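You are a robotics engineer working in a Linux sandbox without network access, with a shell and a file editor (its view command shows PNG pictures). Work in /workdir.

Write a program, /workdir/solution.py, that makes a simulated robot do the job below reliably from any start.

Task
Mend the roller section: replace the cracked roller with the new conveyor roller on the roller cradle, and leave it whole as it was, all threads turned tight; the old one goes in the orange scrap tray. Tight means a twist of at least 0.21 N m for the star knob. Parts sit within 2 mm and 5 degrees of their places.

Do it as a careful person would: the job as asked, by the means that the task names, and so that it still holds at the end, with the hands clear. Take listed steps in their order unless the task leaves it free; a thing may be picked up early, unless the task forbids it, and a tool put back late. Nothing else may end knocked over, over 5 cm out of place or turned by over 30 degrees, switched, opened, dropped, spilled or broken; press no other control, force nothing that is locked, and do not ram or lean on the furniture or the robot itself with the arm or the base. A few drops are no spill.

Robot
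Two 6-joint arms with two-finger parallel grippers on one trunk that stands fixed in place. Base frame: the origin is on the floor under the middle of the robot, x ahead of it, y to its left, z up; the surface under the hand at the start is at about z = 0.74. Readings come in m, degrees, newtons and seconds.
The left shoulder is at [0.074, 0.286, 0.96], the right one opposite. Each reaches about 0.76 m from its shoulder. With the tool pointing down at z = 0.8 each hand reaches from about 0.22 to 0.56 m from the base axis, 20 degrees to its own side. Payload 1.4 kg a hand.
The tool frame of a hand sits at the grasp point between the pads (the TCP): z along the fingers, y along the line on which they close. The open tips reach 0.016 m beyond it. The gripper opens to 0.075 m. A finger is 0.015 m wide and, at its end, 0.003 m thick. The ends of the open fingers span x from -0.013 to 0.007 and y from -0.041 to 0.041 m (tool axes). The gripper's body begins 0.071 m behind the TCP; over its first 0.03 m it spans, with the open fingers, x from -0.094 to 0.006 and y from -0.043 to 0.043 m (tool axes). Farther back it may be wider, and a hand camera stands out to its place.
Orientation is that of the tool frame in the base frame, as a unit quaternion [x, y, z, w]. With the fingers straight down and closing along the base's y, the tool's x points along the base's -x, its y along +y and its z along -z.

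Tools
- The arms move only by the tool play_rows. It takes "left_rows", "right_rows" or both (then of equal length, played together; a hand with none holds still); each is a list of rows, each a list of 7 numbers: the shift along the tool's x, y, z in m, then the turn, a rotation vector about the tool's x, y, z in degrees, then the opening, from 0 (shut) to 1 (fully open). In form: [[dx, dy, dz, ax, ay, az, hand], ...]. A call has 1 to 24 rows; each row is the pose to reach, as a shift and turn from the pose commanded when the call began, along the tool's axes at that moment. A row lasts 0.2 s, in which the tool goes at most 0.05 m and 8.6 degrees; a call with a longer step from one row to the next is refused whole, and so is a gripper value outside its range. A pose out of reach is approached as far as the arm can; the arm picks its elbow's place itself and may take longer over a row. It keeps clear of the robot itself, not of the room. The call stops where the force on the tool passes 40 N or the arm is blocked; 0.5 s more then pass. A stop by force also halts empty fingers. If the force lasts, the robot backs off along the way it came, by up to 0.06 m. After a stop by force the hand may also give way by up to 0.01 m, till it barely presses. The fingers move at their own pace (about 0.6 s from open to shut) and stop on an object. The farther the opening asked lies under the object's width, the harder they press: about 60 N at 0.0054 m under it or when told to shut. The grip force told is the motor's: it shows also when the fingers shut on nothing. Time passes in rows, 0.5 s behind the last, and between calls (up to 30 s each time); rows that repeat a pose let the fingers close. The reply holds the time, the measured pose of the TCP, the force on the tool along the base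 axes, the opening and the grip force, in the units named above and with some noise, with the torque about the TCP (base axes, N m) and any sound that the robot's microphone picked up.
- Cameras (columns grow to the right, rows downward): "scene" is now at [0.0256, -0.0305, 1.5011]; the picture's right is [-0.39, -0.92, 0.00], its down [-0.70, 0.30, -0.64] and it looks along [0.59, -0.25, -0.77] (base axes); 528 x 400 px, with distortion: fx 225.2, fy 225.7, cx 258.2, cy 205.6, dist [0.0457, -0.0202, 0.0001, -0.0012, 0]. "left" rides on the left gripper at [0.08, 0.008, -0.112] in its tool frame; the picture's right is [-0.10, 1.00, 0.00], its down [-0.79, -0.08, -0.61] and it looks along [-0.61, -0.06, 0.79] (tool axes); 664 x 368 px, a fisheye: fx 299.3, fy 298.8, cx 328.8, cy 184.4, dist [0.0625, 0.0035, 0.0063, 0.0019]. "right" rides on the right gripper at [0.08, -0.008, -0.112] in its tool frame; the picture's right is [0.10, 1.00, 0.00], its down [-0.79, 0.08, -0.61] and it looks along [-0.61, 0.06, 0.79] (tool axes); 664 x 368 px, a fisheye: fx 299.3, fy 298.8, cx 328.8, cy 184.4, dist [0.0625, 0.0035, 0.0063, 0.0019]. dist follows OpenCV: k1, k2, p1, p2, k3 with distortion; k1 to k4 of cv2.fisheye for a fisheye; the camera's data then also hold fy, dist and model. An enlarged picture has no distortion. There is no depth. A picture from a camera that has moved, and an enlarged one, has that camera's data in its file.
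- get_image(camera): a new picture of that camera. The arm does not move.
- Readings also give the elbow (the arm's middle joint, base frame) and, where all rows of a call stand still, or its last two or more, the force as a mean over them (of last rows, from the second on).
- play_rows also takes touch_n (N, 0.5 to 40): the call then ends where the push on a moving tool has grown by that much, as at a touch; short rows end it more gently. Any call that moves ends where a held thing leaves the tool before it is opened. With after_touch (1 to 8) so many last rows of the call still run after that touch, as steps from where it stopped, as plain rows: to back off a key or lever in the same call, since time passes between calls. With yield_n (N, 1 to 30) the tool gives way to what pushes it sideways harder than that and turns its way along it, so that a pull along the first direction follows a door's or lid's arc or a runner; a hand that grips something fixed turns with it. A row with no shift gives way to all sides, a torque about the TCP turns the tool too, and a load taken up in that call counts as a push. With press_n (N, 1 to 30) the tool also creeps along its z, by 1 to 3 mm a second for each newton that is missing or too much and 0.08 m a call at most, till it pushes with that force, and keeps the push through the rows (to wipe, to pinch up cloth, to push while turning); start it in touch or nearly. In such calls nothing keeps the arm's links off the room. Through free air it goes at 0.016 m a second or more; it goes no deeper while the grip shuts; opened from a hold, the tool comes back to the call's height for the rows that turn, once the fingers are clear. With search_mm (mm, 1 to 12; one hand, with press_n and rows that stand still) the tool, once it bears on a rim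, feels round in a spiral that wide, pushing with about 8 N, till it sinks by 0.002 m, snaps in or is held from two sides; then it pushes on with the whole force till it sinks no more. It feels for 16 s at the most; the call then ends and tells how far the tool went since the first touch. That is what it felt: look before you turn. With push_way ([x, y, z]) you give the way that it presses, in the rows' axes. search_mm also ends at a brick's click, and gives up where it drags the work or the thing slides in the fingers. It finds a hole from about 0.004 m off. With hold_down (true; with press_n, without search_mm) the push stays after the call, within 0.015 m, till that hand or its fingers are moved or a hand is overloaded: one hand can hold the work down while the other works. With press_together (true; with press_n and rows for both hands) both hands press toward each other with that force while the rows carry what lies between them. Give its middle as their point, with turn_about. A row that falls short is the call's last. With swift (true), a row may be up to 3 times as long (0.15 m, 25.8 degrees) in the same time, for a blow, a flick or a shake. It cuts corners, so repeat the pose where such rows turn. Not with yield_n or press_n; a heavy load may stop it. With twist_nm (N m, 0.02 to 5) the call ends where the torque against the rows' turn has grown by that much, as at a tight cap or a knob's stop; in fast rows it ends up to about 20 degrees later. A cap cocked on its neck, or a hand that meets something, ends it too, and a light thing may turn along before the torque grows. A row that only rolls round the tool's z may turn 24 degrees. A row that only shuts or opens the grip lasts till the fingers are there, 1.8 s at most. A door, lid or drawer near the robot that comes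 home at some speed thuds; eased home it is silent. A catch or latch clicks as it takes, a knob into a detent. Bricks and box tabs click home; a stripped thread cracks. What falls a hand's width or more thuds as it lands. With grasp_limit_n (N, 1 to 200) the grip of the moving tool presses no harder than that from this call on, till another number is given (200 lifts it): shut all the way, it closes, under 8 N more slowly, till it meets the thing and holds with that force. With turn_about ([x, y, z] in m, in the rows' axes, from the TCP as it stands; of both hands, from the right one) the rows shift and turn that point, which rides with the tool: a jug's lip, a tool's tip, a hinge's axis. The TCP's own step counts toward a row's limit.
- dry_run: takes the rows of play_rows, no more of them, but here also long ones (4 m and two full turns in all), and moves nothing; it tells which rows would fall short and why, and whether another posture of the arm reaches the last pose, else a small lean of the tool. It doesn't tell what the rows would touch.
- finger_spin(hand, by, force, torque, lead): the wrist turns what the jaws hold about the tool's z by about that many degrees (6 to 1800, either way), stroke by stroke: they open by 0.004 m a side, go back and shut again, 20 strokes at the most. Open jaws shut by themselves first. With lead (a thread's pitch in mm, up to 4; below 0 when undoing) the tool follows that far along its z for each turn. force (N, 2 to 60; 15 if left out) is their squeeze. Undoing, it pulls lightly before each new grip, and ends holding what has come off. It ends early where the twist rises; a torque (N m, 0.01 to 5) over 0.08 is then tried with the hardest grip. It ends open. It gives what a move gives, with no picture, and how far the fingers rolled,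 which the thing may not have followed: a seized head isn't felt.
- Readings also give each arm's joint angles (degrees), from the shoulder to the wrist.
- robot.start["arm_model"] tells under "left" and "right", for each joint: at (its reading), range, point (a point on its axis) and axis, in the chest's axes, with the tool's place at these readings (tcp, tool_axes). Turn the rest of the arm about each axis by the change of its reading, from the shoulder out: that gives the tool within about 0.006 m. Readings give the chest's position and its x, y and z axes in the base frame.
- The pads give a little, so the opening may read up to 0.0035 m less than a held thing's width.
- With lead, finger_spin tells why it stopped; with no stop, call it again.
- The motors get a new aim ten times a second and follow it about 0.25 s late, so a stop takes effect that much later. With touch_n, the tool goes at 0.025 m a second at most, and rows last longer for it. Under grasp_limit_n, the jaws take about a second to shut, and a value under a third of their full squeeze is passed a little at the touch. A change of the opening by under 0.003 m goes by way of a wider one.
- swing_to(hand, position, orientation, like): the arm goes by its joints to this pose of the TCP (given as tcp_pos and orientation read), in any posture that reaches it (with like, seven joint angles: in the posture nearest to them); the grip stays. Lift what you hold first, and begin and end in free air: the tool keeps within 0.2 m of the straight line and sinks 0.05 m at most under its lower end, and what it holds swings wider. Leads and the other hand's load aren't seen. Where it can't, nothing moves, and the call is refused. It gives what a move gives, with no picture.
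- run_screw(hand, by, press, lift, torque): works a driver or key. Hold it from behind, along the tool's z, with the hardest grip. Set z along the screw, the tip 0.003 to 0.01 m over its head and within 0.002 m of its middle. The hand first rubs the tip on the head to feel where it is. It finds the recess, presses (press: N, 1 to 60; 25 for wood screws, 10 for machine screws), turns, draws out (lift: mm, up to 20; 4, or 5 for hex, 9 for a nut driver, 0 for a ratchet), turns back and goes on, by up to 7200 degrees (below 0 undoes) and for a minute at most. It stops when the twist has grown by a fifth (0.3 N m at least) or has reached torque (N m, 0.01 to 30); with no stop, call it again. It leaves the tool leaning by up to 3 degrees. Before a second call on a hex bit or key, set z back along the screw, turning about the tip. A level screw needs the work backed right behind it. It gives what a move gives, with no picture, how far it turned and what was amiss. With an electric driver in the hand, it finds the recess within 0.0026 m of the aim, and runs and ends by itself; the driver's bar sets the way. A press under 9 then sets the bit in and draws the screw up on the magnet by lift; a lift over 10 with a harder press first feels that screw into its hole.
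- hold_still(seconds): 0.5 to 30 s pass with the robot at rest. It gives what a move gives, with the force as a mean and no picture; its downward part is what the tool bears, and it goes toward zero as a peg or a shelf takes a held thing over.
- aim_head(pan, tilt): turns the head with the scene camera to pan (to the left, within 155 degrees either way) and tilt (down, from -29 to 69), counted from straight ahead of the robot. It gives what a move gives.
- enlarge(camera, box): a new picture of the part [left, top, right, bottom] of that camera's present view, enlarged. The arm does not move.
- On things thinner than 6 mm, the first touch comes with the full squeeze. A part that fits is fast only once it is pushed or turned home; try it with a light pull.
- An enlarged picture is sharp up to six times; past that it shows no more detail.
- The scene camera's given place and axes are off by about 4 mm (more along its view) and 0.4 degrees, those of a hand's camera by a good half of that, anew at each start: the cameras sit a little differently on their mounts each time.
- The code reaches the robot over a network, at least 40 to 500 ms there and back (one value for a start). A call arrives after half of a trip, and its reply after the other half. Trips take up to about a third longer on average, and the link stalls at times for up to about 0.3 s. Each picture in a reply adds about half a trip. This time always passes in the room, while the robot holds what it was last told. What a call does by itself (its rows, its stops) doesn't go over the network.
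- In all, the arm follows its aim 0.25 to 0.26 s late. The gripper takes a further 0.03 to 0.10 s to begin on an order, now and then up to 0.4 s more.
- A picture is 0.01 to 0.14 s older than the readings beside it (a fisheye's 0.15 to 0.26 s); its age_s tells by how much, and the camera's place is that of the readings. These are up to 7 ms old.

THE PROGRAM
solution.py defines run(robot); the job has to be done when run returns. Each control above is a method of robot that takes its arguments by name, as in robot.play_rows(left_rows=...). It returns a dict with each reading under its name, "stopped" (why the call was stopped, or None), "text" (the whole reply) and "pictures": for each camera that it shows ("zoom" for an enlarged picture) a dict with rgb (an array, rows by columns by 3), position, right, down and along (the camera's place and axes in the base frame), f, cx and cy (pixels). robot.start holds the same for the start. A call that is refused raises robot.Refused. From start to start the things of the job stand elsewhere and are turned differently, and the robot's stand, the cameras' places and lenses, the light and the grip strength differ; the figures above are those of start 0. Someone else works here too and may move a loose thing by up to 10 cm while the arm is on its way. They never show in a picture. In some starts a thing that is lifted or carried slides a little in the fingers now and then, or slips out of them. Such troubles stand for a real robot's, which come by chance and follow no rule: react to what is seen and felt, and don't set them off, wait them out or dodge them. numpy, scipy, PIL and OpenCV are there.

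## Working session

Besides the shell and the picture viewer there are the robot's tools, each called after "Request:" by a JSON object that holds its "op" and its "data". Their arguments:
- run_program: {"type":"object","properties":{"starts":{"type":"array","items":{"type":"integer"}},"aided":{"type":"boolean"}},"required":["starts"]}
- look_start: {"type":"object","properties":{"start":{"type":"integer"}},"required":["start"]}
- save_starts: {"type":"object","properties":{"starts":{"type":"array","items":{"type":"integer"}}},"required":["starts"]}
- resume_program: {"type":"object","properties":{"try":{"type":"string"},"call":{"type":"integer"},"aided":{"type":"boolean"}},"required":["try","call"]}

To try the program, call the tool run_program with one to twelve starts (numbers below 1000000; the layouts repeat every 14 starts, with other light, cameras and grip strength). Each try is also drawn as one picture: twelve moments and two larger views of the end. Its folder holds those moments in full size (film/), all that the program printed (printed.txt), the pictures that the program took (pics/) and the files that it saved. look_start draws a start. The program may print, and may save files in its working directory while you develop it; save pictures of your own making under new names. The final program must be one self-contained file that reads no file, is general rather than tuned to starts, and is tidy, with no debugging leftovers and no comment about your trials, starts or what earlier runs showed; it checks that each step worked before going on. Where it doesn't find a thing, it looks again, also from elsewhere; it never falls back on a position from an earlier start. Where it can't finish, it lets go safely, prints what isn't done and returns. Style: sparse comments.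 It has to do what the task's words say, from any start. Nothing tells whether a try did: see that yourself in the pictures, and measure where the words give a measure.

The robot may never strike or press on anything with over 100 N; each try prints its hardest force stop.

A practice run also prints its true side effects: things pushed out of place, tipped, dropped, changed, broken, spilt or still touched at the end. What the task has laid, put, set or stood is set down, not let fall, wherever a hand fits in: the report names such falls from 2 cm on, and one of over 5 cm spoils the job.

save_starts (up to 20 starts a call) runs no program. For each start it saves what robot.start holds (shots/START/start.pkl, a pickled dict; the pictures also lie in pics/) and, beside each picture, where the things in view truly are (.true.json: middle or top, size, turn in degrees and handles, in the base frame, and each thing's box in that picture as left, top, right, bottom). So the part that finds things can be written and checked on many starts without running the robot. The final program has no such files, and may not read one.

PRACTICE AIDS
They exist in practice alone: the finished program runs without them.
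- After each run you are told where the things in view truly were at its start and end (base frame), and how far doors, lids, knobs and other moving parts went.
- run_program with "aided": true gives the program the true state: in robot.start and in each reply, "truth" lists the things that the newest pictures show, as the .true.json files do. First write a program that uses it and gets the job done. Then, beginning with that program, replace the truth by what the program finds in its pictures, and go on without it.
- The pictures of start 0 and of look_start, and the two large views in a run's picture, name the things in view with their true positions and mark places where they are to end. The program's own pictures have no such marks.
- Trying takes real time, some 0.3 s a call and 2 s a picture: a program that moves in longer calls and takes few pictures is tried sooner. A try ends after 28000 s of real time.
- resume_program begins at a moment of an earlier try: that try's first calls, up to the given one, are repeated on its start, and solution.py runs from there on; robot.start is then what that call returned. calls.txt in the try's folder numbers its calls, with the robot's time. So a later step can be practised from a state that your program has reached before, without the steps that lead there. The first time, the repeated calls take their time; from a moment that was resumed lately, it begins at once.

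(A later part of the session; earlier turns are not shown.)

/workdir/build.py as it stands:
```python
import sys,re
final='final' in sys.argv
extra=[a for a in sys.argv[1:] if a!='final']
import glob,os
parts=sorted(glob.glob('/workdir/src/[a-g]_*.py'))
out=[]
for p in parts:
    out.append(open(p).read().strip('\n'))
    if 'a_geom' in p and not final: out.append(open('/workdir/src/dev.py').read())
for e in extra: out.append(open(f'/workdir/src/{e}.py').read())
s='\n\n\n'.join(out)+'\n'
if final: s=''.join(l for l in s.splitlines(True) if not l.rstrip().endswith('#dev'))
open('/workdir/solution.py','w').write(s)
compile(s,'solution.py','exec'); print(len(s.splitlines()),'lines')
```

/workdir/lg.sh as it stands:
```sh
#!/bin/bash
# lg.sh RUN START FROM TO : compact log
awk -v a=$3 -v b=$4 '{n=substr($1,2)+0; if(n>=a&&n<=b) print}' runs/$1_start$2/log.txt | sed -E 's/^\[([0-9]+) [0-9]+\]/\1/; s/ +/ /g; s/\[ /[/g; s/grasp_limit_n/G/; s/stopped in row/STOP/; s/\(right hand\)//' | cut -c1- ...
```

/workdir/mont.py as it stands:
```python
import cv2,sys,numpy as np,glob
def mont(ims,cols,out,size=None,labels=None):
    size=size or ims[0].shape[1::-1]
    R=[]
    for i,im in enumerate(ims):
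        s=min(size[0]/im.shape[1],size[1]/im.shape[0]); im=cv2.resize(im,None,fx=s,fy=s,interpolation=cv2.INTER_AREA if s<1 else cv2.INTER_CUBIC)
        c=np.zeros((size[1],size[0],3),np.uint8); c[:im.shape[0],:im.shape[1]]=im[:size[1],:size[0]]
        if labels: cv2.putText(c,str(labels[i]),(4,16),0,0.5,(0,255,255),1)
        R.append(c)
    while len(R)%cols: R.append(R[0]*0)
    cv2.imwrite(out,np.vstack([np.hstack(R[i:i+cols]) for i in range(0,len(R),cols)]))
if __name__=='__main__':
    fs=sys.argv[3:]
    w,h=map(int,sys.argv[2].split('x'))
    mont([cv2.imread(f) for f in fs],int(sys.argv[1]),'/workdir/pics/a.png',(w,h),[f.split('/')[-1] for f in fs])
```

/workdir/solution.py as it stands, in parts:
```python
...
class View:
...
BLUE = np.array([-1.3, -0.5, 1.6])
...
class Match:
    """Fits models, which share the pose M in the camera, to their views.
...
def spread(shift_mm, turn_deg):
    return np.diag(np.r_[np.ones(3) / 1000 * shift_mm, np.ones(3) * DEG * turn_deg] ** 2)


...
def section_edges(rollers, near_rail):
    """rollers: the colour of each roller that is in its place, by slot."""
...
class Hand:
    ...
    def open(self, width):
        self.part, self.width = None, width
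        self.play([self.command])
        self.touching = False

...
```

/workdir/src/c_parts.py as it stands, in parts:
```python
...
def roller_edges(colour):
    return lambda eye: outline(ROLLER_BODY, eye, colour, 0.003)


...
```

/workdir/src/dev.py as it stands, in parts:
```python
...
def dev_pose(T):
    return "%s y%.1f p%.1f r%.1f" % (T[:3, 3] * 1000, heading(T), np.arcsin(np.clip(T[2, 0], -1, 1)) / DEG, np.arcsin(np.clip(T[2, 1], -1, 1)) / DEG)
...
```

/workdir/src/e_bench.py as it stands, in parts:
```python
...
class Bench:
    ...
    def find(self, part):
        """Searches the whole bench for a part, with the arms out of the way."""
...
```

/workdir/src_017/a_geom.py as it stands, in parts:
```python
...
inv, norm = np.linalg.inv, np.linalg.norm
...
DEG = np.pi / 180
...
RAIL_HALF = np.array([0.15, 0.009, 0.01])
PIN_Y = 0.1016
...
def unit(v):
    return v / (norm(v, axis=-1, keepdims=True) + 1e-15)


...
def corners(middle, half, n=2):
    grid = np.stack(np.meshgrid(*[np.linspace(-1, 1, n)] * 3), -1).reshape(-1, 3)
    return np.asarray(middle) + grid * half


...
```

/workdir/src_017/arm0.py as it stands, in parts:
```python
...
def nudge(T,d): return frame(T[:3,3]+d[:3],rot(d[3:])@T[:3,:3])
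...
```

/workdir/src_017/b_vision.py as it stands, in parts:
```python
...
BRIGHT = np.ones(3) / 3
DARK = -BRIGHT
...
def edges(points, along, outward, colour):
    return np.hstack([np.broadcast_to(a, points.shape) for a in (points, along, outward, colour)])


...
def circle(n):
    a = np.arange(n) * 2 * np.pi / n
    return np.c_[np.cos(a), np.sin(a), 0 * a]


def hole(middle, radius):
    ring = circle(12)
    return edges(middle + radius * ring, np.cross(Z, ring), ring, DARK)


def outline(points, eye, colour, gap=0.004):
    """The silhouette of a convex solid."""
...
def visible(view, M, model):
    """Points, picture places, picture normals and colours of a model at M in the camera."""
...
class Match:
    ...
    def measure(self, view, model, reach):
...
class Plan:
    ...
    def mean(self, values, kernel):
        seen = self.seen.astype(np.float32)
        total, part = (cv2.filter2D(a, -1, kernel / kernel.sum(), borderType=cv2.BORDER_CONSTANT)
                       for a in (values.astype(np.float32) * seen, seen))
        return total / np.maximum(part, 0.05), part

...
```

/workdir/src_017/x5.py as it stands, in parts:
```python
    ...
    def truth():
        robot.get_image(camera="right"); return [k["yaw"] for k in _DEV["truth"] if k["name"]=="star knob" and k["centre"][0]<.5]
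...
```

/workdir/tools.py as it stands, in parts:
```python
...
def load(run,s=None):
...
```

```bash
cd /workdir; cat tools.py; python3 - <<'E'
from tools import *
L=load('021',35)
n=0
for k,kw,o in L:
    if k in('note','start'): continue
    n+=1
    if n==239: print(k,[ (t['name'],t.get('middle'),t.get('turn')) for t in o['truth']]); print(o['truth'][0])
E
```

```text
import pickle, numpy as np, cv2, glob
from mont import mont
np.set_printoptions(precision=4,suppress=True,linewidth=200)
def load(run,s=None):
    p=glob.glob(f'/workdir/runs/{run}*/log.pkl' if s is None else f'/workdir/runs/{run}_start{s}/log.pkl')[0]
    out=[]
    with open(p,'rb') as f:
        while True:
            try: out.append(pickle.load(f))
            except EOFError: break
    return out
get_image [('conveyor roller', None, None), ('conveyor roller', None, None), ('conveyor roller', None, None), ('conveyor roller', None, None), ('conveyor roller', None, None), ('conveyor roller', None, None), ('guide rail', None, None), ('guide rail', None, None), ('star knob', None, None), ('star knob', None, None), ('cracked roller', None, None), ('orange scrap tray', None, None), ('bearing box', None, None), ('leaflet', None, None), ('roller cradle', None, None), ('photo eye box', None, None)]
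{'name': 'conveyor roller', 'centre': [0.515, 0.027, 0.785], 'size': [0.025, 0.121, 0.025], 'yaw': -90.0, 'tilt': 0, 'foot_top_z': [0.772, 0.797]}
```

```bash
cd /workdir; cat > t17.py <<'E'
import sys,re
from tools import *
np.set_printoptions(precision=1,suppress=True)
inv=np.linalg.inv
res={}
for run in sys.argv[1:]:
  for d in sorted(glob.glob(f'runs/{run}_start*')):
    s=int(d.split('start')[-1]); L=load(run,s)
    tr=L[0][2].get('truth')
    if not tr: continue
    yc=None; truth={}; n=0; last=None
    for k,kw,o in L:
        if k=='start' : continue
        if k!='note':
            n+=1
            if o['pictures']: truth[n]=o['truth']
            if yc is None and o['pictures']:
                ks=[t for t in o['truth'] if t['name']=='star knob']
                if len(ks)==2: yc=round(ks[0]['centre'][1]/0.05)*0.05
            continue
        if kw!='fit': continue
        i,what,num,u,ok,M,pose,mask=o
        if what.startswith('inspect'): last=(what[8:],num,M,ok.mean(),i)
        elif what=='sight' and last and last[1]==num:
            T=inv(M)@last[2]; p=T[:3,3]+[.515,yc,.79]
            ts=[np.array(t['centre']) for t in truth[num] if last[0].split()[-1] in t['name']]
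            t=min(ts,key=lambda c:np.linalg.norm(c-p))
            if np.hypot(*T[:2,3])<.08: res.setdefault(last[0],{}).setdefault((run,s),[]).append((p-t)*1000)
for k,v in res.items():
    m=np.array([np.mean(x,0) for x in v.values()]); print(k,len(m),'mean',m.mean(0),'sd',m.std(0))
    print('  ',' '.join('%d:%s'%(s,np.mean(x,0)) for (r,s),x in v.items()))
E
python3 t17.py 020 021
```

```text
new roller 18 mean [ 0.3  0.3 -0.8] sd [0.8 0.4 1. ]
   14:[-0.2  0.8 -0.1] 15:[ 0.9  0.5 -1.1] 17:[ 0.1 -0.3 -0.9] 18:[-0.2  0.8 -0.4] 19:[ 0.3  0.5 -1. ] 21:[-0.8  0.3  0.1] 22:[ 0.7 -0.2 -1.9] 23:[ 0.8 -0.7 -1.6] 24:[-1.   0.2  0.6] 27:[ 0.8  0.9 -1.9] 29:[ 0.4  0.3 -0.9] 30:[ 0.7  0.2 -1.2] 33:[-0.2  0.1 -0.7] 34:[-0.1  0.  -1. ] 35:[-0.4 -0.   0.3] 36:[2.1 0.8 1.8] 40:[ 1.6 -0.  -2.5] 41:[-0.2  0.5 -1.2]
guide rail 16 mean [-3.5  0.2 -2.3] sd [1.1 1.7 1.1]
   14:[-5.5  3.7 -2.2] 15:[-3.5 -1.  -3.5] 17:[-4.1  2.1 -2. ] 19:[-2.9  2.2 -1.2] 21:[-3.   0.4 -1.8] 22:[-2.6 -1.1 -2.3] 23:[-3.1 -0.1 -3.2] 27:[-4.3  1.1 -3.2] 29:[-2.2  0.9 -2.5] 30:[-1.9 -1.2 -4. ] 33:[-3.2  1.8 -1.4] 34:[-2.5 -1.6 -3.8] 35:[-4.3 -1.5 -0.5] 36:[-6.1  0.7 -1.2] 40:[-2.4 -0.5 -3.5] 41:[-3.9 -2.8 -1. ]
star knob 13 mean [-1.1  1.  -1.2] sd [0.5 0.6 0.9]
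   15:[-1.2  0.6 -1.4] 19:[-0.4  1.3 -0.9] 21:[-0.4  1.3 -0.6] 22:[-1.9  1.1 -2.7] 23:[-0.9  0.3 -0.3] 27:[-0.9  1.1 -0.4] 29:[-1.5  0.8 -1.4] 30:[-0.4 -0.3 -0.1] 33:[-0.6  1.  -0.4] 34:[-1.9  2.2 -3.4] 35:[-1.2  1.  -1.6] 36:[-1.2  0.9 -1.2] 40:[-1.2  1.7 -1.5]
```

```bash
cd /workdir; grep -E "inspect star|find star|see star|slid" runs/021_start34/log.txt | sed -E 's/ +/ /g' | awk '{n=substr($1,2)+0; if(n>260&&n<330) print}' ; grep -E "inspect guide" runs/021_start35/log.txt | sed -n 3,4p
```

```text
[272 443] fit#74 find star knob 0.82/40
[272 443] see star knob [-217.2 34.9 -43.1] y51.3 p0.0 r0.0
[274 445] fit#76 find star knob 0.75/38
[274 445] fit#77 find star knob 0.78/42
[274 445] see star knob [-218.7 34.5 -42.3] y49.8 p-0.0 r0.0
[283 456] fit#78 inspect star knob 0.69/27
[283 456] slid [ 0.5 -0.1 -0.4 0.0 0.9 -1.2]
[288 466] fit#79 inspect star knob 0.77/30
[288 466] slid [ 0.3 -0.0 -0.4 -0.0 0.6 -0.6]
[291 468] fit#81 inspect star knob 0.82/32
[291 468] slid [ 0.4 -0.0 -0.5 -0.0 0.5 0.2]
[239 382] fit#59 inspect guide rail 0.95/39
[277 423] fit#61 inspect guide rail 0.95/39
```

```bash
cd /workdir; python3 show.py 021 s34 77 78 81 c=3 w=440 z=230,90,430,270; cp pics/a.png pics/b.png; python3 show.py 021 s35 59 60 c=2 w=660; python3 - <<'E'
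import cv2,numpy as np
a=cv2.imread('/workdir/pics/a.png');b=cv2.imread('/workdir/pics/b.png');cv2.imwrite('/workdir/pics/a.png',np.vstack([b[:,:1320],a[:,:1320]]))
E
```

```text
(no output)
```

View /workdir/pics/a.png

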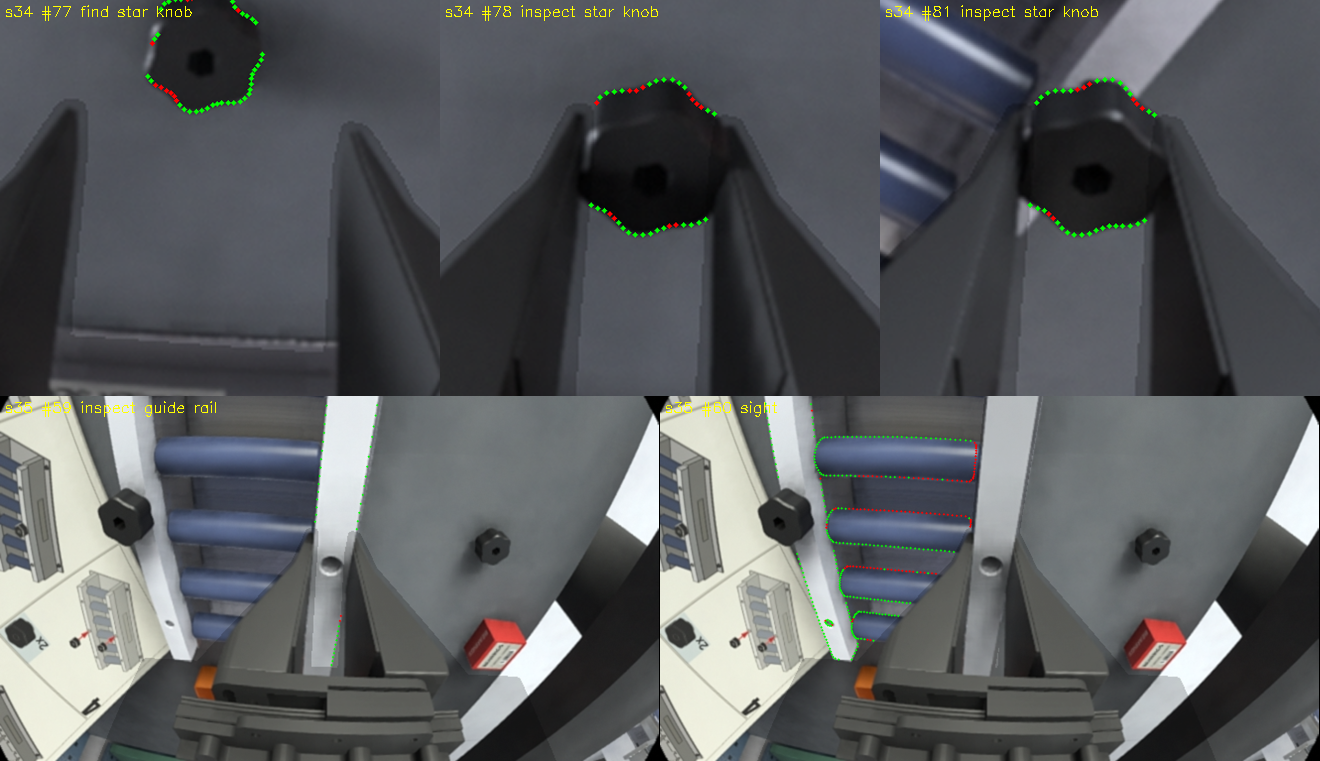

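```bash
cd /workdir; python3 build.py >/dev/null; cat > t18.py <<'E'
import sys,pickle
from tools import *
out=[]
for run in ('020','021'):
  for d in sorted(glob.glob(f'runs/{run}_start*')):
    s=int(d.split('start')[-1]); L=load(run,s)
    yc=None; truth={}; pics={}; n=0; last=None; op={}
    for k,kw,o in L:
        if k=='start' : continue
        if k!='note':
            n+=1
            if o['pictures']: truth[n]=o['truth']; pics[n]=list(o['pictures'].values())[0]; cam=list(o['pictures'])[0]; op[n]=cam
            if yc is None and o['pictures']:
                ks=[t for t in o['truth'] if t['name']=='star knob']
                if len(ks)==2: yc=round(ks[0]['centre'][1]/0.05)*0.05
            continue
        if kw!='fit': continue
        i,what,num,u,ok,M,pose,mask=o
        if what.startswith('inspect'): last=(what[8:],num,M,ok.mean(),i,mask)
        elif what=='sight' and last and last[1]==num:
            T=np.linalg.inv(M)@last[2]; p=T[:3,3]+[.515,yc,.79]
            ts=[t for t in truth[num] if last[0].split()[-1] in t['name']]
            t=min(ts,key=lambda c:np.linalg.norm(c['centre']-p))
            if np.hypot(*T[:2,3])<.08: out.append(dict(run=run,s=s,name=last[0],pic=pics[num],Ms=M,Mp=last[2],ms=mask,mp=last[5],true=np.array(t['centre'])-[.515,yc,.79],t=t,n=num))
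pickle.dump(out,open('held.pkl','wb')); print(len(out))
E
python3 t18.py; cat > t19.py <<'E'
import pickle,numpy as np,solution as S
from solution import *
D=pickle.load(open('held.pkl','rb'))
def view(d,key):
    v=View(d['pic']); v.mask=np.unpackbits(d[key])[:v.mask.size].reshape(v.mask.shape).copy(); return v
def test(name,label,f):
    r={}
    for d in D:
        if d['name']==name and len(r.get((d['run'],d['s']),[]))<3:
            r.setdefault((d['run'],d['s']),[]).append(f(d))
    m=np.array([np.mean(x,0) for x in r.values()]); print(label,len(m),'mean',m.mean(0),'sd',m.std(0))
if __name__=='__main__':
  full=section_edges({i:BLUE for i in range(6)},False)
  def var(sel=None,er=0):
    def f(d):
        v=view(d,'ms')
        if er: v.mask=cv2.erode(v.mask,np.ones((er*2+1,)*2))
        model=full if sel is None else (lambda eye:(lambda r:r[sel(r)])(full(eye)))
        m=Match([(v,model)],d['Ms'],spread(15,4),3)
        return np.r_[((inv(m.M)@d['Mp'])[:3,3]-d['true'])*1000,m.share*10]
    return f
  test('guide rail','base',var())
  test('guide rail','erode5',var(er=5))
  test('guide rail','no near ends',var(lambda r:r[:,0]>-.044))
  test('guide rail','no ends',var(lambda r:(r[:,0]>-.044)&((r[:,0]<.044)|(r[:,9]==r[:,10]))))
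  test('guide rail','rollers only',var(lambda r:(r[:,0]>-.044)&(r[:,9]!=r[:,10])))
E
python3 t19.py
```

```text
158
base 16 mean [-3.5  0.2 -2.5  7.5] sd [1.3 1.7 1.0 0.6]
erode5 16 mean [-4.1  0.4 -2.4  7.7] sd [1.0 1.8 1.0 0.7]
no near ends 16 mean [-4.1  0.3 -1.9  7.8] sd [1.0 1.7 0.9 0.6]
no ends 16 mean [-4.0  0.3 -1.9  7.7] sd [1.2 1.8 0.8 0.8]
rollers only 16 mean [-3.1  0.2 -2.4  7.5] sd [2.5 1.9 0.8 0.9]
```

```bash
cd /workdir; python3 - <<'E'
from t19 import *
for d in D:
    if d['name']=='guide rail' and d['run']=='021' and d['s'] in(35,41,36,30):
        T=inv(d['Ms'])@d['Mp']; C=inv(d['Ms'])
        print(d['s'],d['n'],S.dev_pose(T),'true',d['true']*1000,d['t']['yaw'],d['t']['tilt'],'cam',C[:3,3]*1000)
E
```

```text
30 280 [-60.9  -0.2  46.0] y89.7 p0.5 r-0.5 true [-59.0   1.0  50.0] -90.0 1 cam [-50.9 -78.4 172.9]
35 239 [-63.8   2.0  49.0] y89.3 p-0.5 r-1.5 true [-59.0   4.0  50.0] -89.0 0 cam [-58.3 -70.4 174.9]
35 277 [-63.8   1.1  48.2] y89.0 p-1.1 r-1.8 true [-59.0   3.0  49.0] -90.0 1 cam [-59.3 -70.2 174.7]
35 312 [-62.3   2.0  50.8] y89.2 p-0.4 r-1.0 true [-59.0   4.0  51.0] -90.0 0 cam [-55.8 -71.0 176.3]
35 316 [-62.4   2.2  49.0] y89.3 p-0.7 r-1.4 true [-58.0   4.0  49.0] -90.0 0 cam [-56.7 -70.5 174.8]
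35 357 [-63.4   0.9  46.5] y89.1 p-0.9 r-1.3 true [-59.0   3.0  47.0] -90.0 1 cam [-57.8 -71.1 172.8]
35 399 [-63.1   1.7  50.6] y89.2 p-0.9 r-1.8 true [-58.0   3.0  51.0] -90.0 0 cam [-58.4 -70.4 176.8]
35 403 [-60.7   0.9  48.7] y90.0 p-0.3 r-0.6 true [-58.0   3.0  49.0] -89.0 0 cam [-52.5 -72.4 174.1]
35 468 [-62.9  -0.0  47.1] y88.9 p-0.7 r-1.6 true [-58.0  -1.0  48.0] 90.0 0 cam [-57.8 -72.5 169.4]
36 286 [-65.7   1.4  49.5] y88.7 p-1.5 r-2.7 true [-59.0   0.0  51.0] -90.0 0 cam [-67.1 -73.1 174.3]
36 290 [-64.4   2.0  47.0] y89.3 p-0.7 r-1.8 true [-59.0   2.0  48.0] -90.0 1 cam [-63.1 -74.1 170.8]
41 278 [-64.3  -0.5  48.9] y89.4 p-0.4 r-1.1 true [-61.0   2.0  50.0] -90.0 0 cam [-61.7 -74.9 168.4]
41 282 [-62.6  -0.3  45.8] y89.3 p-0.8 r-1.2 true [-59.0   2.0  47.0] -90.0 0 cam [-60.5 -74.1 165.6]
41 286 [-61.6  -0.3  47.4] y89.7 p-0.7 r-1.3 true [-57.0   3.0  50.0] -90.0 0 cam [-59.0 -74.7 166.8]
41 321 [-63.0  -0.6  48.6] y89.3 p-1.2 r-0.7 true [-59.0   2.0  49.0] -90.0 0 cam [-59.7 -74.1 168.5]
41 367 [-64.0   0.0  50.2] y89.6 p-0.7 r-1.2 true [-60.0   3.0  51.0] -90.0 0 cam [-61.4 -74.2 169.8]
41 371 [-62.0   1.1  49.9] y89.5 p-0.6 r-1.3 true [-58.0   4.0  50.0] -90.0 0 cam [-59.7 -73.4 169.2]
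```

```bash
cd /workdir; cat > t20.py <<'E'
from t19 import *
full=section_edges({i:BLUE for i in range(6)},False)
class Match2(Match):
    def __init__(self, pairs, M, spread, reach=8, sig=0.5):
        P=np.zeros((8,8)); P[:6,:6]=inv(spread); P[6,6]=P[7,7]=1/sig**2
        prior, x = P, np.zeros(8)
        self.M, self.share, self.count = M, 0.0, 0
        for reach in np.geomspace(reach, 1.5, 7):
            view,model=pairs[0]
            J,gap,weight=self.measure(view, model, reach)
            c=visible(view,self.M,model)[3]; grey=c[:,0]==c[:,1]
            J=np.c_[J,grey,~grey]; gap=gap-J[:,6:]@x[6:]
            step = np.zeros(8)
            for i in range(6):
                scale = max(0.5, 0.6 * reach * 0.7 ** i)
                w = weight / (1 + ((gap - J @ step) / scale) ** 2) ** 2
                self.cov = inv(J.T @ (J * w[:, None]) + prior)
                step = self.cov @ (J.T @ (w * gap) - prior @ x)
            x = x + step
            self.M = M @ nudge(np.eye(4), x[:6])
        good = (abs(gap - J @ step) < 0.8) & (weight > 0.3)
        self.share, self.count, self.change = good.mean(), good.sum(), x
def f(sig,nr=False):
  def g(d):
    model=section_edges({i:BLUE for i in range(6) if i!=2 or d['name']!='new roller'},d['name']=='star knob')
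    m=Match2([(view(d,'ms'),model)],d['Ms'],spread(15,4),3,sig)
    T=inv(m.M)@d['Mp']
    return np.r_[(T[:3,3]-d['true'])*1000,m.share*10,m.change[6:],np.sqrt(np.diag(m.cov))[3:]/DEG*10]
  return g
for n in('guide rail','star knob','new roller'):
  for sig in(.001,1): test(n,n+str(sig),f(sig))
E
python3 t20.py
```

```text
guide rail0.001 16 mean [-3.5  0.2 -2.5  7.5 -0.0 -0.0  1.9  4.3  1.5  0.6  0.6] sd [1.3 1.7 1.0 0.6 0.0 0.0 0.3 0.5 0.3 0.0 0.0]
guide rail1 16 mean [-2.2 -0.3 -2.0  8.5 -0.2 -0.5  1.9  4.1  1.5 81.8 50.7] sd [1.0 1.5 0.5 0.3 0.1 0.2 0.3 0.5 0.3 5.1 3.5]
star knob0.001 13 mean [-1.1  1.0 -1.2  7.3 -0.0 -0.0  1.5  2.6  0.8  0.6  0.6] sd [0.5 0.6 1.0 0.7 0.0 0.0 0.1 0.1 0.0 0.0 0.0]
star knob1 13 mean [-1.2  1.0 -2.2  8.8 -0.3 -0.6  1.3  2.2  0.8 83.5 44.0] sd [0.4 0.5 0.8 0.3 0.1 0.1 0.1 0.1 0.0 7.2 2.4]
new roller0.001 18 mean [ 0.4  0.3 -0.7  6.8  0.0 -0.0  0.7  1.6  0.8  0.6  0.6] sd [1.2 0.4 1.1 0.6 0.0 0.0 0.0 0.2 0.1 0.0 0.0]
new roller1 18 mean [  0.3   0.1  -1.1   8.1  -0.1  -0.6   0.6   1.6   0.8 100.6  44.5] sd [ 1.1  0.2  1.0  0.4  0.2  0.1  0.0  0.1  0.1 11.1  3.2]
```

```bash
cd /workdir; cat > t21.py <<'E'
from t19 import *
def body(r,L=.05): return np.vstack([circle(32)[:, [2, 0, 1]] * rr + X * x * s for x, rr in ((L-.002, r), (L, r-.002)) for s in (-1, 1)])
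def knob(R,lo,hi,amp=.0013):
  def f(eye):
    ring = circle(60)
    rim = ring * (R + amp * np.cos(np.arange(60) * np.pi / 5))[:, None]
    along = unit(np.roll(rim, -1, 0) - np.roll(rim, 1, 0))
    outward = np.cross(along, Z)
    facing = ((eye - rim) * outward).sum(1) > 0
    rim = rim + np.outer(np.where(facing, lo, hi), Z)
    steady = abs((unit(eye - rim) * outward).sum(1)) > 0.08
    return edges(rim, along, outward, DARK)[steady]
  return f
def rail(dw,hr):
  def f(eye):
    holes = [hole([x, 0, 0.01], 0.0034) for x in (-PIN_Y, PIN_Y)]+([hole([0,0,.01],hr)] if hr else [])
    return np.vstack([outline(corners(0, RAIL_HALF-dw), eye, BRIGHT), *holes])
  return f
def g(pm):
  def f(d):
    model=section_edges({i:BLUE for i in range(6) if i!=2 or d['name']!='new roller'},d['name']=='star knob')
    m=Match([(view(d,'ms'),model)],d['Ms'],spread(15,4),3)
    cam=d['Mp'][:3,:3].T@np.array([[-.1,-.79,-.61],[1,.08,.06],[0,-.61,.79]]).T@np.diag([-1,1,1]) if 0 else None
    sp=spread([3,.4,3],[.5,4,.5]) if d['name']!='star knob' else spread([3,3,3],[1,1,10])
    p=Match([(view(d,'mp'),pm)],d['Mp'],sp,5)
    return np.r_[((inv(m.M)@p.M)[:3,3]-d['true'])*1000,m.share*10,p.share*10,p.count]
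  return f
if __name__=='__main__':
  for r in(.0125,.0122,.0119):
    S.ROLLER_BODY=body(r)
    test('new roller','roller r %g'%r,g(roller_edges(BLUE)))
    test('guide rail',' rail',g(rail(0,0)))
  S.ROLLER_BODY=body(.0122)
  for dw,hr in((0,.004),(0,.0045),(0,.005),(.0002,.0045)): test('guide rail',' rail %g %g'%(dw,hr),g(rail(dw,hr)))
  for a in((.0147,-.005,.0095),(.0144,-.005,.0095),(.0147,-.004,.009),(.0147,-.005,.0085),(.0144,-.005,.0095,.0016),(.0147,-.005,.0095,.001)): test('star knob','knob %s'%(a,),g(knob(*a)))
E
python3 t21.py
```

```text
roller r 0.0125 18 mean [ 0.2  0.2 -0.5  6.8  7.7 42.2] sd [1.2 0.5 1.0 0.5 0.8 5.6]
 rail 16 mean [-3.5  0.2 -2.5  7.5  9.7 37.6] sd [1.3 1.7 1.0 0.6 0.3 2.3]
roller r 0.0122 18 mean [-0.7 -0.0  0.2  8.0  7.6 42.0] sd [1.3 0.3 1.1 0.5 0.8 6.2]
 rail 16 mean [-2.6 -0.2 -2.1  8.5  9.7 37.6] sd [0.9 1.5 0.5 0.4 0.3 2.3]
roller r 0.0119 18 mean [-1.8 -0.0  0.9  8.0  7.3 40.8] sd [1.4 0.3 1.2 0.4 1.0 7.3]
 rail 16 mean [-1.9 -0.6 -1.7  8.1  9.7 37.6] sd [0.6 1.5 0.7 0.7 0.3 2.3]
 rail 0 0.004 16 mean [-2.5  0.8 -1.9  8.5  8.4 42.6] sd [0.9 0.8 0.5 0.4 0.3 2.9]
 rail 0 0.0045 16 mean [-2.5  0.8 -1.9  8.5  9.6 48.5] sd [0.9 0.8 0.5 0.4 0.5 3.3]
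 rail 0 0.005 16 mean [-2.6  0.4 -2.1  8.5  8.5 43.4] sd [0.9 1.1 0.6 0.4 0.4 2.3]
 rail 0.0002 0.0045 16 mean [-2.5 -0.5 -0.3  8.5  9.7 48.9] sd [1.0 0.6 0.5 0.4 0.4 2.7]
knob (0.0147, -0.005, 0.0095) 13 mean [-1.4  1.1 -2.2  8.7  7.9 30.3] sd [0.4 0.5 0.7 0.4 0.5 1.6]
knob (0.0144, -0.005, 0.0095) 13 mean [-0.8  0.5 -1.1  8.7  7.1 27.7] sd [0.4 0.4 0.6 0.4 0.6 2.3]
knob (0.0147, -0.004, 0.009) 13 mean [-0.6  0.1 -0.5  8.7  6.7 25.3] sd [0.4 0.5 0.6 0.4 0.4 1.5]
knob (0.0147, -0.005, 0.0085) 13 mean [-0.9  0.5 -0.5  8.7  7.1 26.8] sd [0.4 0.5 0.7 0.4 0.5 1.8]
knob (0.0144, -0.005, 0.0095, 0.0016) 13 mean [-1.3  1.0 -2.0  8.7  4.9 19.4] sd [0.4 0.5 0.7 0.4 0.5 1.8]
knob (0.0147, -0.005, 0.0095, 0.001) 13 mean [-1.1  0.9 -1.7  8.7  9.8 37.9] sd [0.3 0.4 0.6 0.4 0.2 1.1]
```

```bash
cd /workdir; python3 - <<'E'
from t21 import *
S.ROLLER_BODY=body(.01225)
for a in((.0146,-.005,.009,.001),(.0145,-.005,.009,.0009),(.0147,-.0045,.009,.001),(.0148,-.004,.0085,.001),(.0144,-.005,.0095,.001),(.0149,-.004,.008,.001)): test('star knob','knob %s'%(a,),g(knob(*a)))
for dw,hr in((.00015,.0045),): test('guide rail',' rail %g %g'%(dw,hr),g(rail(dw,hr)))
test('new roller','roller',g(roller_edges(BLUE)))
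E
```

```text
knob (0.0146, -0.005, 0.009, 0.001) 13 mean [-0.5  0.1  0.0  8.6  9.8 37.8] sd [0.4 0.5 0.6 0.5 0.2 1.3]
knob (0.0145, -0.005, 0.009, 0.0009) 13 mean [-0.3 -0.2  0.7  8.6  9.8 38.2] sd [0.4 0.5 0.6 0.5 0.1 1.0]
knob (0.0147, -0.0045, 0.009, 0.001) 13 mean [-0.4 -0.0  0.1  8.6  9.8 37.5] sd [0.4 0.5 0.6 0.5 0.2 1.4]
knob (0.0148, -0.004, 0.0085, 0.001) 13 mean [-0.0 -0.6  1.2  8.6  9.8 36.8] sd [0.4 0.5 0.7 0.5 0.2 1.0]
knob (0.0144, -0.005, 0.0095, 0.001) 13 mean [-0.4 -0.0  0.0  8.6  9.7 37.9] sd [0.4 0.5 0.6 0.5 0.2 1.2]
knob (0.0149, -0.004, 0.008, 0.001) 13 mean [ 0.0 -0.7  1.7  8.6  9.7 36.1] sd [0.4 0.5 0.7 0.5 0.2 1.3]
 rail 0.00015 0.0045 16 mean [-2.7 -0.2 -0.7  8.4  9.6 48.6] sd [1.0 0.8 0.5 0.4 0.5 3.1]
roller 18 mean [-0.6  0.0  0.1  7.9  7.6 42.1] sd [1.3 0.3 1.0 0.5 0.8 6.2]
```

```bash
cd /workdir; ./lg.sh 021 36 164 174 130 | grep -v news | grep -v travel; grep -E "inspect (cracked|new)" runs/021_start3{0,4}/log.txt | sed -E 's/.*start//; s/ +/ /g' | head -12 | tr '\n' '|'; echo; grep -E -A1 "inspect new" runs/021_start36/log.txt | head -14 | tr '\n' '|'
```

```text
164 fit#32 sight 0.00/0
164 fit#33 find cracked roller 0.88/52
164 see cracked roller [-196.4 387.1 -32.4] y59.9 p0.1 r0.0
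165 l [-261.4 481.1 -6.2] y68.5 p21.5 r3.4 lag [-57.1 118.3 -6.1 0.4 4.6 10.1] F [-0.1 0.0 -0.1] Mz 0.01 w 39.0/0 
166 l [-229.2 436.3 -7.2] y64.5 p23.2 r1.9 lag [-24.2 68.2 -5.7 0.3 2.5 5.4] F [-0.2 -0.2 1.0] Mz -0.01 w 39.0/0 
167 l [-218.0 409.5 -4.7] y62.5 p23.9 r1.2 lag [-13.1 38.8 -2.6 0.1 1.5 3.2] F [-2.1 0.4 -0.4] Mz -0.02 w 39.0/0 
168 l [-210.7 395.2 -4.8] y61.1 p24.8 r0.7 lag [-6.0 23.2 -2.2 0.4 0.7 1.6] F [0.2 -0.7 0.0] Mz 0.00 w 39.0/0 
169 l [-206.2 399.9 -22.2] y59.3 p25.1 r1.9 lag [-7.1 18.4 2.6 1.3 1.6 0.4] F [0.5 0.1 -0.3] Mz -0.01 w 39.0/0 
170 l [-200.5 393.0 -28.1] y61.0 p24.7 r0.0 lag [-1.4 11.1 -2.5 -0.2 0.2 1.1] F [0.2 0.9 1.2] Mz 0.00 w 39.0/0 
171 l [-201.0 387.9 -27.6] y60.5 p24.9 r-0.1 lag [-2.0 5.5 -2.0 -0.2 -0.0 0.6] F [0.9 -0.1 0.0] Mz 0.00 w 39.1/0 
172 l [-200.0 386.1 -27.1] y60.3 p24.9 r-0.2 lag [-1.0 3.6 -1.4 -0.2 -0.0 0.3] F [-0.9 1.5 -0.2] Mz 0.01 w 39.1/0 
173 l [-199.4 385.2 -26.6] y60.4 p25.0 r-0.2 lag [-0.2 1.9 -0.6 -0.2 -0.1 0.3] F [0.1 -0.1 0.0] Mz 0.03 w 0.0/31 G=30 
174 l [-199.3 385.2 -26.6] y60.4 p25.0 r-0.2 lag [-0.1 2.0 -0.6 -0.2 -0.1 0.3] F [0.1 -0.3 -0.2] Mz 0.01 w 39.8/0 
174 TROUBLE the left hand missed the cracked roller
30/log.txt:[161 242] fit#28 inspect cracked roller 0.77/43|30/log.txt:[190 295] fit#42 inspect cracked roller 0.47/26|30/log.txt:[193 300] fit#46 inspect cracked roller 0.04/2|30/log.txt:[222 347] fit#60 inspect new roller 0.73/37|30/log.txt:[225 353] fit#61 inspect new roller 0.65/33|30/log.txt:[232 361] fit#63 inspect new roller 0.42/21|30/log.txt:[237 366] fit#64 inspect new roller 0.48/24|30/log.txt:[242 370] fit#65 inspect new roller 0.50/25|34/log.txt:[148 255] fit#23 inspect cracked roller 0.79/42|34/log.txt:[183 312] fit#42 inspect cracked roller 0.46/25|34/log.txt:[187 320] fit#46 inspect cracked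 roller 0.04/2|34/log.txt:[218 372] fit#57 inspect new roller 0.86/42|
[230 451] fit#63 inspect new roller 0.85/47|[230 451]   slid [-0.1 -0.3 -2.1  0.1  1.1  0.2]|--|[235 460] fit#64 inspect new roller 0.75/41|[235 460]   slid [-0.8 -0.2  0.1  0.0 -0.1  0.0]|--|[239 464] fit#66 inspect new roller 0.75/41|[239 464]   slid [-0.4 -0.1 -0.0  0.0 -0.0  0.0]|--|[242 468] fit#68 inspect new roller 0.85/40|[242 468]   slid [-12.5  -0.0  -9.3   0.0  19.6   0.0]|--|[246 474] fit#70 inspect new roller 0.67/29|[246 474]   slid [13.8 -0.1  5.4 -0.0 -0.8 -0.0]|
```

```bash
cd /workdir; ./lg.sh 021 36 156 164 150 | grep -v news; python3 show.py 021 s36 33 66 68 70 s30 42 63 c=3 w=440
```

```text
156 l [-258.5 464.9 104.5] y3.9 p7.2 r-3.2 lag [-148.4 362.5 -17.5 2.3 13.1 32.6] F [1.2 -0.6 1.0] Mz -0.03 w 30.0/0 
157 fit#28 sight 0.79/317
157 travel left [-80.0 140.0 90.0] y10.0 p20.0 r0.0 merit mm -82.37
158 l [-185.3 446.7 74.8] y35.8 p10.4 r3.6 lag [-105.2 321.8 -28.6 1.4 10.2 26.2] F [-1.1 0.0 -0.9] Mz 0.04 w 30.0/0 
159 fit#29 sight 0.00/0
160 l [-185.3 446.8 75.0] y35.8 p10.4 r3.6 lag [-84.2 257.5 -22.7 1.1 8.2 21.0] F [0.2 0.2 0.5] Mz 0.01 w 55.1/0 
160 grip plan left cracked roller 0.00 [0, 25, 0, -0.005] gap 15.23 slack 28.85
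160 travel left [-227.4 343.6 74.1] y59.6 p25.5 r0.0 merit mm -0.23
161 l [-311.9 493.7 77.6] y72.1 p19.9 r5.5 lag [-83.9 165.7 -1.7 0.9 7.3 14.8] F [1.3 0.6 0.7] Mz 0.00 w 55.1/0 
162 fit#30 sight 0.00/0
162 fit#31 find cracked roller 0.85/47
162 see cracked roller [-197.5 388.1 -30.2] y60.4 p1.3 r0.0
162 grip plan left cracked roller 0.00 [0, 25, 0, -0.005] gap 19.65 slack 29.96
162 travel left [-210.9 364.4 21.3] y60.4 p26.3 r0.0 merit mm -0.00
163 l [-278.9 493.0 20.8] y70.9 p22.0 r3.7 lag [-68.0 141.7 -4.0 0.6 5.2 12.3] F [0.4 0.3 0.3] Mz 0.02 w 55.1/0 
164 fit#32 sight 0.00/0
164 fit#33 find cracked roller 0.88/52
164 see cracked roller [-196.4 387.1 -32.4] y59.9 p0.1 r0.0
```

View /workdir/pics/a.png

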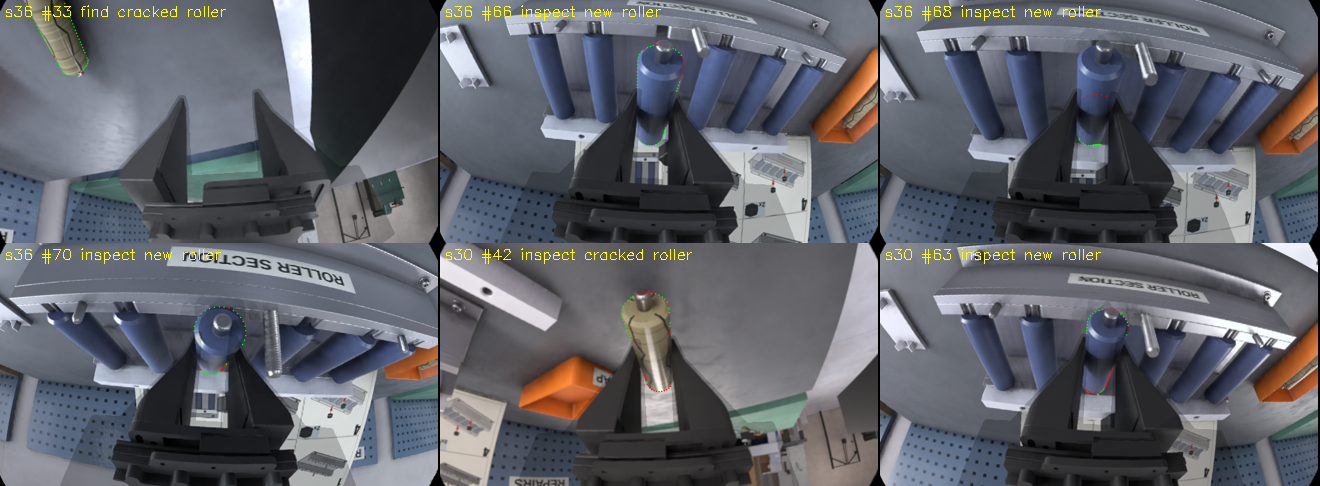

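```bash
cd /workdir; ./lg.sh 021 36 144 156 150 | grep -v news| grep -v fit; python3 - <<'E'
from tools import *
L=[x for x in load('021',36) if x[0] not in('note','start')]
for n in (149,150,151,156):
    k,kw,o=L[n-1]; print(n,k,[len(v) for v in kw.values() if isinstance(v,list)],o['stopped'],'|',[l[:300] for l in o['text'].split('\n') if not l.startswith(('left_','right_','chest','head','t:'))][:3], o['left_joint angles'])
E
```

```text
144 r [-202.5 387.1 -27.2] y60.0 p25.1 r-0.0 lag [-0.3 0.8 0.3 0.1 -0.1 0.3] F [0.3 0.3 -0.5] Mz 0.02 w 36.8/0 
145 r [-212.2 368.8 16.3] y60.2 p24.8 r-0.1 lag [0.6 0.7 -1.6 -0.2 -0.1 0.5] F [-0.4 0.3 -0.2] Mz 0.03 w 36.8/0 
146 see cracked roller [-201.0 388.8 -31.9] y59.6 p0.5 r0.0
146 grip plan left cracked roller 0.00 [0, 25, 0, -0.005] gap 15.23 slack 33.11
146 travel right [-210.3 -203.3 170.7] y-20.1 p0.0 r0.0 merit mm -0.00
147 r [-210.1 -206.4 168.8] y-20.1 p-0.3 r-0.0 lag [0.2 -3.1 -1.9 0.1 0.3 0.0] F [-0.6 -0.3 -0.2] Mz 0.04 w 36.8/0 
148 r [-390.1 -452.1 188.5] y-74.9 p0.1 r0.2 lag [0.7 0.8 -2.2 -0.1 -0.2 0.2] F [0.1 0.5 0.0] Mz -0.01 w 36.8/0 
148 travel left [-100.0 150.0 120.0] y-65.0 p15.0 r0.0 merit mm -89.89
149 l [-302.8 455.2 157.6] y3.1 p14.1 r-0.1 lag [-182.7 187.0 -14.5 0.2 0.6 49.6] F [0.2 0.3 0.5] Mz 0.00 w 74.8/0 
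150 l [-200.9 395.5 102.3] y-16.2 p14.7 r-0.0 lag [-101.4 245.3 -17.7 0.2 0.2 48.8] F [-1.6 -0.1 -1.3] Mz 0.01 w 74.8/0 
151 l [-201.0 395.1 102.3] y-16.2 p14.7 r-0.0 lag [-67.9 161.7 -11.7 0.1 0.1 31.1] F [-1.1 -0.2 0.1] Mz 0.04 w 74.8/0 
153 l [-201.1 395.1 102.5] y-16.4 p14.7 r0.1 lag [-54.4 129.3 -9.2 0.2 0.0 24.8] F [0.1 0.2 0.1] Mz 0.02 w 30.0/0 
154 calibrate left 0.93 [1.4 -1.3 -5.7]
155 travel left [-110.0 120.0 100.0] y-30.0 p20.0 r0.0 merit mm -24.56
156 l [-258.5 464.9 104.5] y3.9 p7.2 r-3.2 lag [-148.4 362.5 -17.5 2.3 13.1 32.6] F [1.2 -0.6 1.0] Mz -0.03 w 30.0/0 
149 play_rows [24] None | ["left hand out of reach, approached as far as the arm can: row 14 (row 14: the arm would meet the robot's body; short by 0.008 m and 2.0 degrees)", "left joints allow a turn about the tool's z of: [110.0, -110.0]"] [-3.3, -32.6, 0.0, 134.5, 63.9, 89.9, -0.1]
150 play_rows [6] None | ["left joints allow a turn about the tool's z of: [120.0, -130.0]"] [11.6, -4.7, 0.0, 128.8, 41.2, 88.9, -4.3]
151 play_rows [1] None | ["left joints allow a turn about the tool's z of: [120.0, -130.0]"] [11.8, -4.7, 0.0, 128.8, 41.2, 88.9, -4.2]
156 play_rows [17] None | ["left hand out of reach, approached as far as the arm can: row 4 (row 4: the arm would meet the robot's body; short by 0.021 m and 4.0 degrees)", "left joints allow a turn about the tool's z of: [120.0, 0.0]"] [-4.8, -19.5, 0.0, 140.9, 44.3, 88.9, -5.6]
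```

```bash
cd /workdir; cat > t22.py <<'E'
import sys
from tools import *
for run in sys.argv[1:]:
  for d in sorted(glob.glob(f'runs/{run}_start*')):
    s=int(d.split('start')[-1]); L=[x for x in load(run,s) if x[0] not in('note','start')]
    mx={h:max(o[h+'_joint angles'][3] for k,kw,o in L if h+'_joint angles' in o) for h in('left','right')}
    ev=[(n+1,l[:5],l[l.find('(')+1:][:75],o[l.split()[0]+'_joint angles'][3]) for n,(k,kw,o) in enumerate(L) for l in o['text'].split('\n') if 'out of reach' in l or 'short' in l]
    if ev or max(mx.values())>128: print(run,s,mx,ev[:4])
E
python3 t22.py 019 020 021 | cut -c1-330; python3 - <<'E'
from tools import *
print(load('021',36)[0][2]['arm_model']['left']['range'])
E
```

```text
020 14 {'left': 107.5, 'right': 142.9} []
020 17 {'left': 111.0, 'right': 135.5} []
020 18 {'left': 114.4, 'right': 130.6} []
020 19 {'left': 133.4, 'right': 127.9} []
020 22 {'left': 134.5, 'right': 127.5} []
020 23 {'left': 124.0, 'right': 138.6} []
021 28 {'left': 143.5, 'right': 119.0} []
021 29 {'left': 153.0, 'right': 138.4} []
021 31 {'left': 147.1, 'right': 118.2} []
021 32 {'left': 157.0, 'right': 126.6} []
021 33 {'left': 134.1, 'right': 148.0} []
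021 34 {'left': 128.3, 'right': 120.6} []
021 35 {'left': 125.9, 'right': 132.4} [(505, 'right', "row 3: the arm would meet the robot's body; short by 0.008 m and 0.0 degree", 128.0), (507, 'right', "row 1: the arm would meet the robot's body; short by 0.015 m and 0.0 degree", 128.1)]
021 36 {'left': 160.0, 'right': 127.8} [(149, 'left ', "row 14: the arm would meet the robot's body; short by 0.008 m and 2.0 degre", 134.5), (156, 'left ', "row 4: the arm would meet the robot's body; short by 0.021 m and 4.0 degree", 140.9), (161, 'left ', "row 6: the arm would meet the robot's body; short by 0.006 m and 2.0 d
021 39 {'left': 158.1, 'right': 119.0} []
[[-148.0, 173.0], [-88.0, 118.0], [0.0, 0.0], [2.0, 175.0], [-88.0, 88.0], [2.0, 178.0], [-118.0, 118.0]]
```

```bash
cd /workdir; ./lg.sh 021 35 499 512 140 | grep -v news| grep -v fit; python3 - <<'E'
from tools import *
for s in(35,36):
  L=[x for x in load('021',s) if x[0] not in('note','start')]
  for n,(k,kw,o) in enumerate(L):
    for l in o['text'].split('\n'):
      if 'out of reach' in l: h=l.split()[0]; print(s,n+1,h,np.array(o[h+'_tcp_pos']),np.array(o[h+'_orientation']),o[h+'_joint angles'],l[-60:])
E
python3 show.py 021 s35 p500 p502 c=2 w=500
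```

```text
499 see star knob [-211.0 33.4 -36.8] y49.2 p-0.0 r0.0
499 grip plan right star knob 1.50 [0, 0, 0, 0] gap 7.64 slack 50.78
499 travel right [-211.0 33.4 21.2] y0.0 p0.0 r0.0 merit mm -0.00
500 r [-207.6 34.8 23.7] y0.5 p1.0 r0.3 lag [3.3 1.3 2.6 0.3 -1.0 0.5] F [-0.1 -0.1 0.0] Mz 0.02 w 61.4/0 
501 see star knob [-262.7 6.8 -39.9] y-10.2 p0.0 r-0.0
501 grip plan right star knob 10.94 [-60, 0, 0, 0] gap -3.82 slack 17.49
501 travel right [-262.7 6.8 18.1] y-60.0 p0.0 r0.0 merit mm -3.71
502 r [-261.8 8.3 17.6] y-59.7 p-0.0 r0.4 lag [0.9 1.4 -0.5 0.2 -0.4 0.3] F [-0.6 -1.1 0.2] Mz -0.01 w 61.4/0 
503 see star knob [-300.3 -9.1 -34.5] y-6.9 p0.0 r-0.0
503 grip plan right star knob 31.25 [90, 0, 0, 0] gap -17.72 slack 42.91
503 travel right [-300.3 -9.1 23.5] y90.0 p0.0 r0.0 merit mm -69.92
504 r [-298.9 -11.0 120.9] y89.5 p0.2 r-0.4 lag [1.8 -1.0 0.4 0.3 -0.4 -0.5] F [0.3 0.7 0.2] Mz -0.03 w 61.4/0 
505 r [-298.1 -7.2 34.0] y89.7 p0.5 r-0.7 lag [2.4 2.5 10.1 0.6 -0.8 -0.2] F [-0.2 -0.7 0.6] Mz 0.01 w 61.4/0 
506 see star knob [-299.5 -9.8 -37.7] y50.7 p-0.0 r0.0
507 r [-298.2 -7.8 31.7] y90.1 p0.2 r-0.4 lag [1.1 1.7 36.5 0.2 -0.4 0.1] F [0.8 1.3 0.3] Mz -0.03 w 49.2/0 
508 r [-299.2 -9.2 16.4] y90.1 p-0.2 r-0.1 lag [0.3 0.5 21.0 -0.1 -0.1 0.1] F [0.0 -0.6 0.2] Mz -0.01 w 45.4/0 
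509 r [-298.8 -8.8 7.3] y90.1 p0.1 r-0.2 lag [0.6 1.0 12.1 0.1 -0.2 0.1] F [-0.7 0.0 0.6] Mz 0.00 w 45.4/0 
510 r [-299.5 -9.6 2.3] y90.1 p0.1 r-0.2 lag [-0.1 0.2 7.0 0.1 -0.2 0.1] F [0.3 0.2 0.0] Mz -0.01 w 45.4/0 
511 r [-299.3 -9.5 -24.1] y90.1 p0.1 r-0.2 lag [0.2 0.2 5.6 0.1 -0.2 0.1] F [0.8 -0.1 -0.5] Mz -0.03 w 45.4/0 
512 r [-299.3 -8.5 -27.5] y90.1 p0.1 r-0.3 lag [0.2 1.3 2.3 0.1 -0.3 0.1] F [0.4 -0.3 0.9] Mz -0.01 w 45.4/0 
35 505 right [ 0.2142 -0.0986  0.8216] [-0.696  0.717  0.007  0.02 ] [57.5, 13.2, 0.0, 128.0, 36.4, 89.7, -30.8] uld meet the robot's body; short by 0.008 m and 0.0 degrees)
35 507 right [ 0.2141 -0.0999  0.8199] [-0.698  0.716  0.007  0.016] [57.3, 13.5, 0.0, 128.1, 36.3, 89.6, -31.2] uld meet the robot's body; short by 0.015 m and 0.0 degrees)
36 149 left [0.2062 0.3084 0.9469] [-0.028  0.992  0.003  0.123] [-3.3, -32.6, 0.0, 134.5, 63.9, 89.9, -0.1] uld meet the robot's body; short by 0.008 m and 2.0 degrees)
36 156 left [0.2487 0.317  0.8889] [0.007 0.992 0.001 0.125] [-4.8, -19.5, 0.0, 140.9, 44.3, 88.9, -5.6] uld meet the robot's body; short by 0.021 m and 4.0 degrees)
36 161 left [0.1952 0.3452 0.8628] [-0.561  0.8    0.133  0.166] [-7.2, -32.6, 0.0, 154.2, 48.2, 112.4, 60.9] uld meet the robot's body; short by 0.006 m and 2.0 degrees)Traceback (most recent call last):
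  File "/workdir/show.py", line 12, in <module>
    if t[0]=='p': im=cv2.resize(pics[int(t[1:])][:,:,::-1],None,fx=k,fy=k,interpolation=cv2.INTER_CUBIC); l='s%d %s'%(cur,t)
                                ~~~~^^^^^^^^^^^^
KeyError: 500
```

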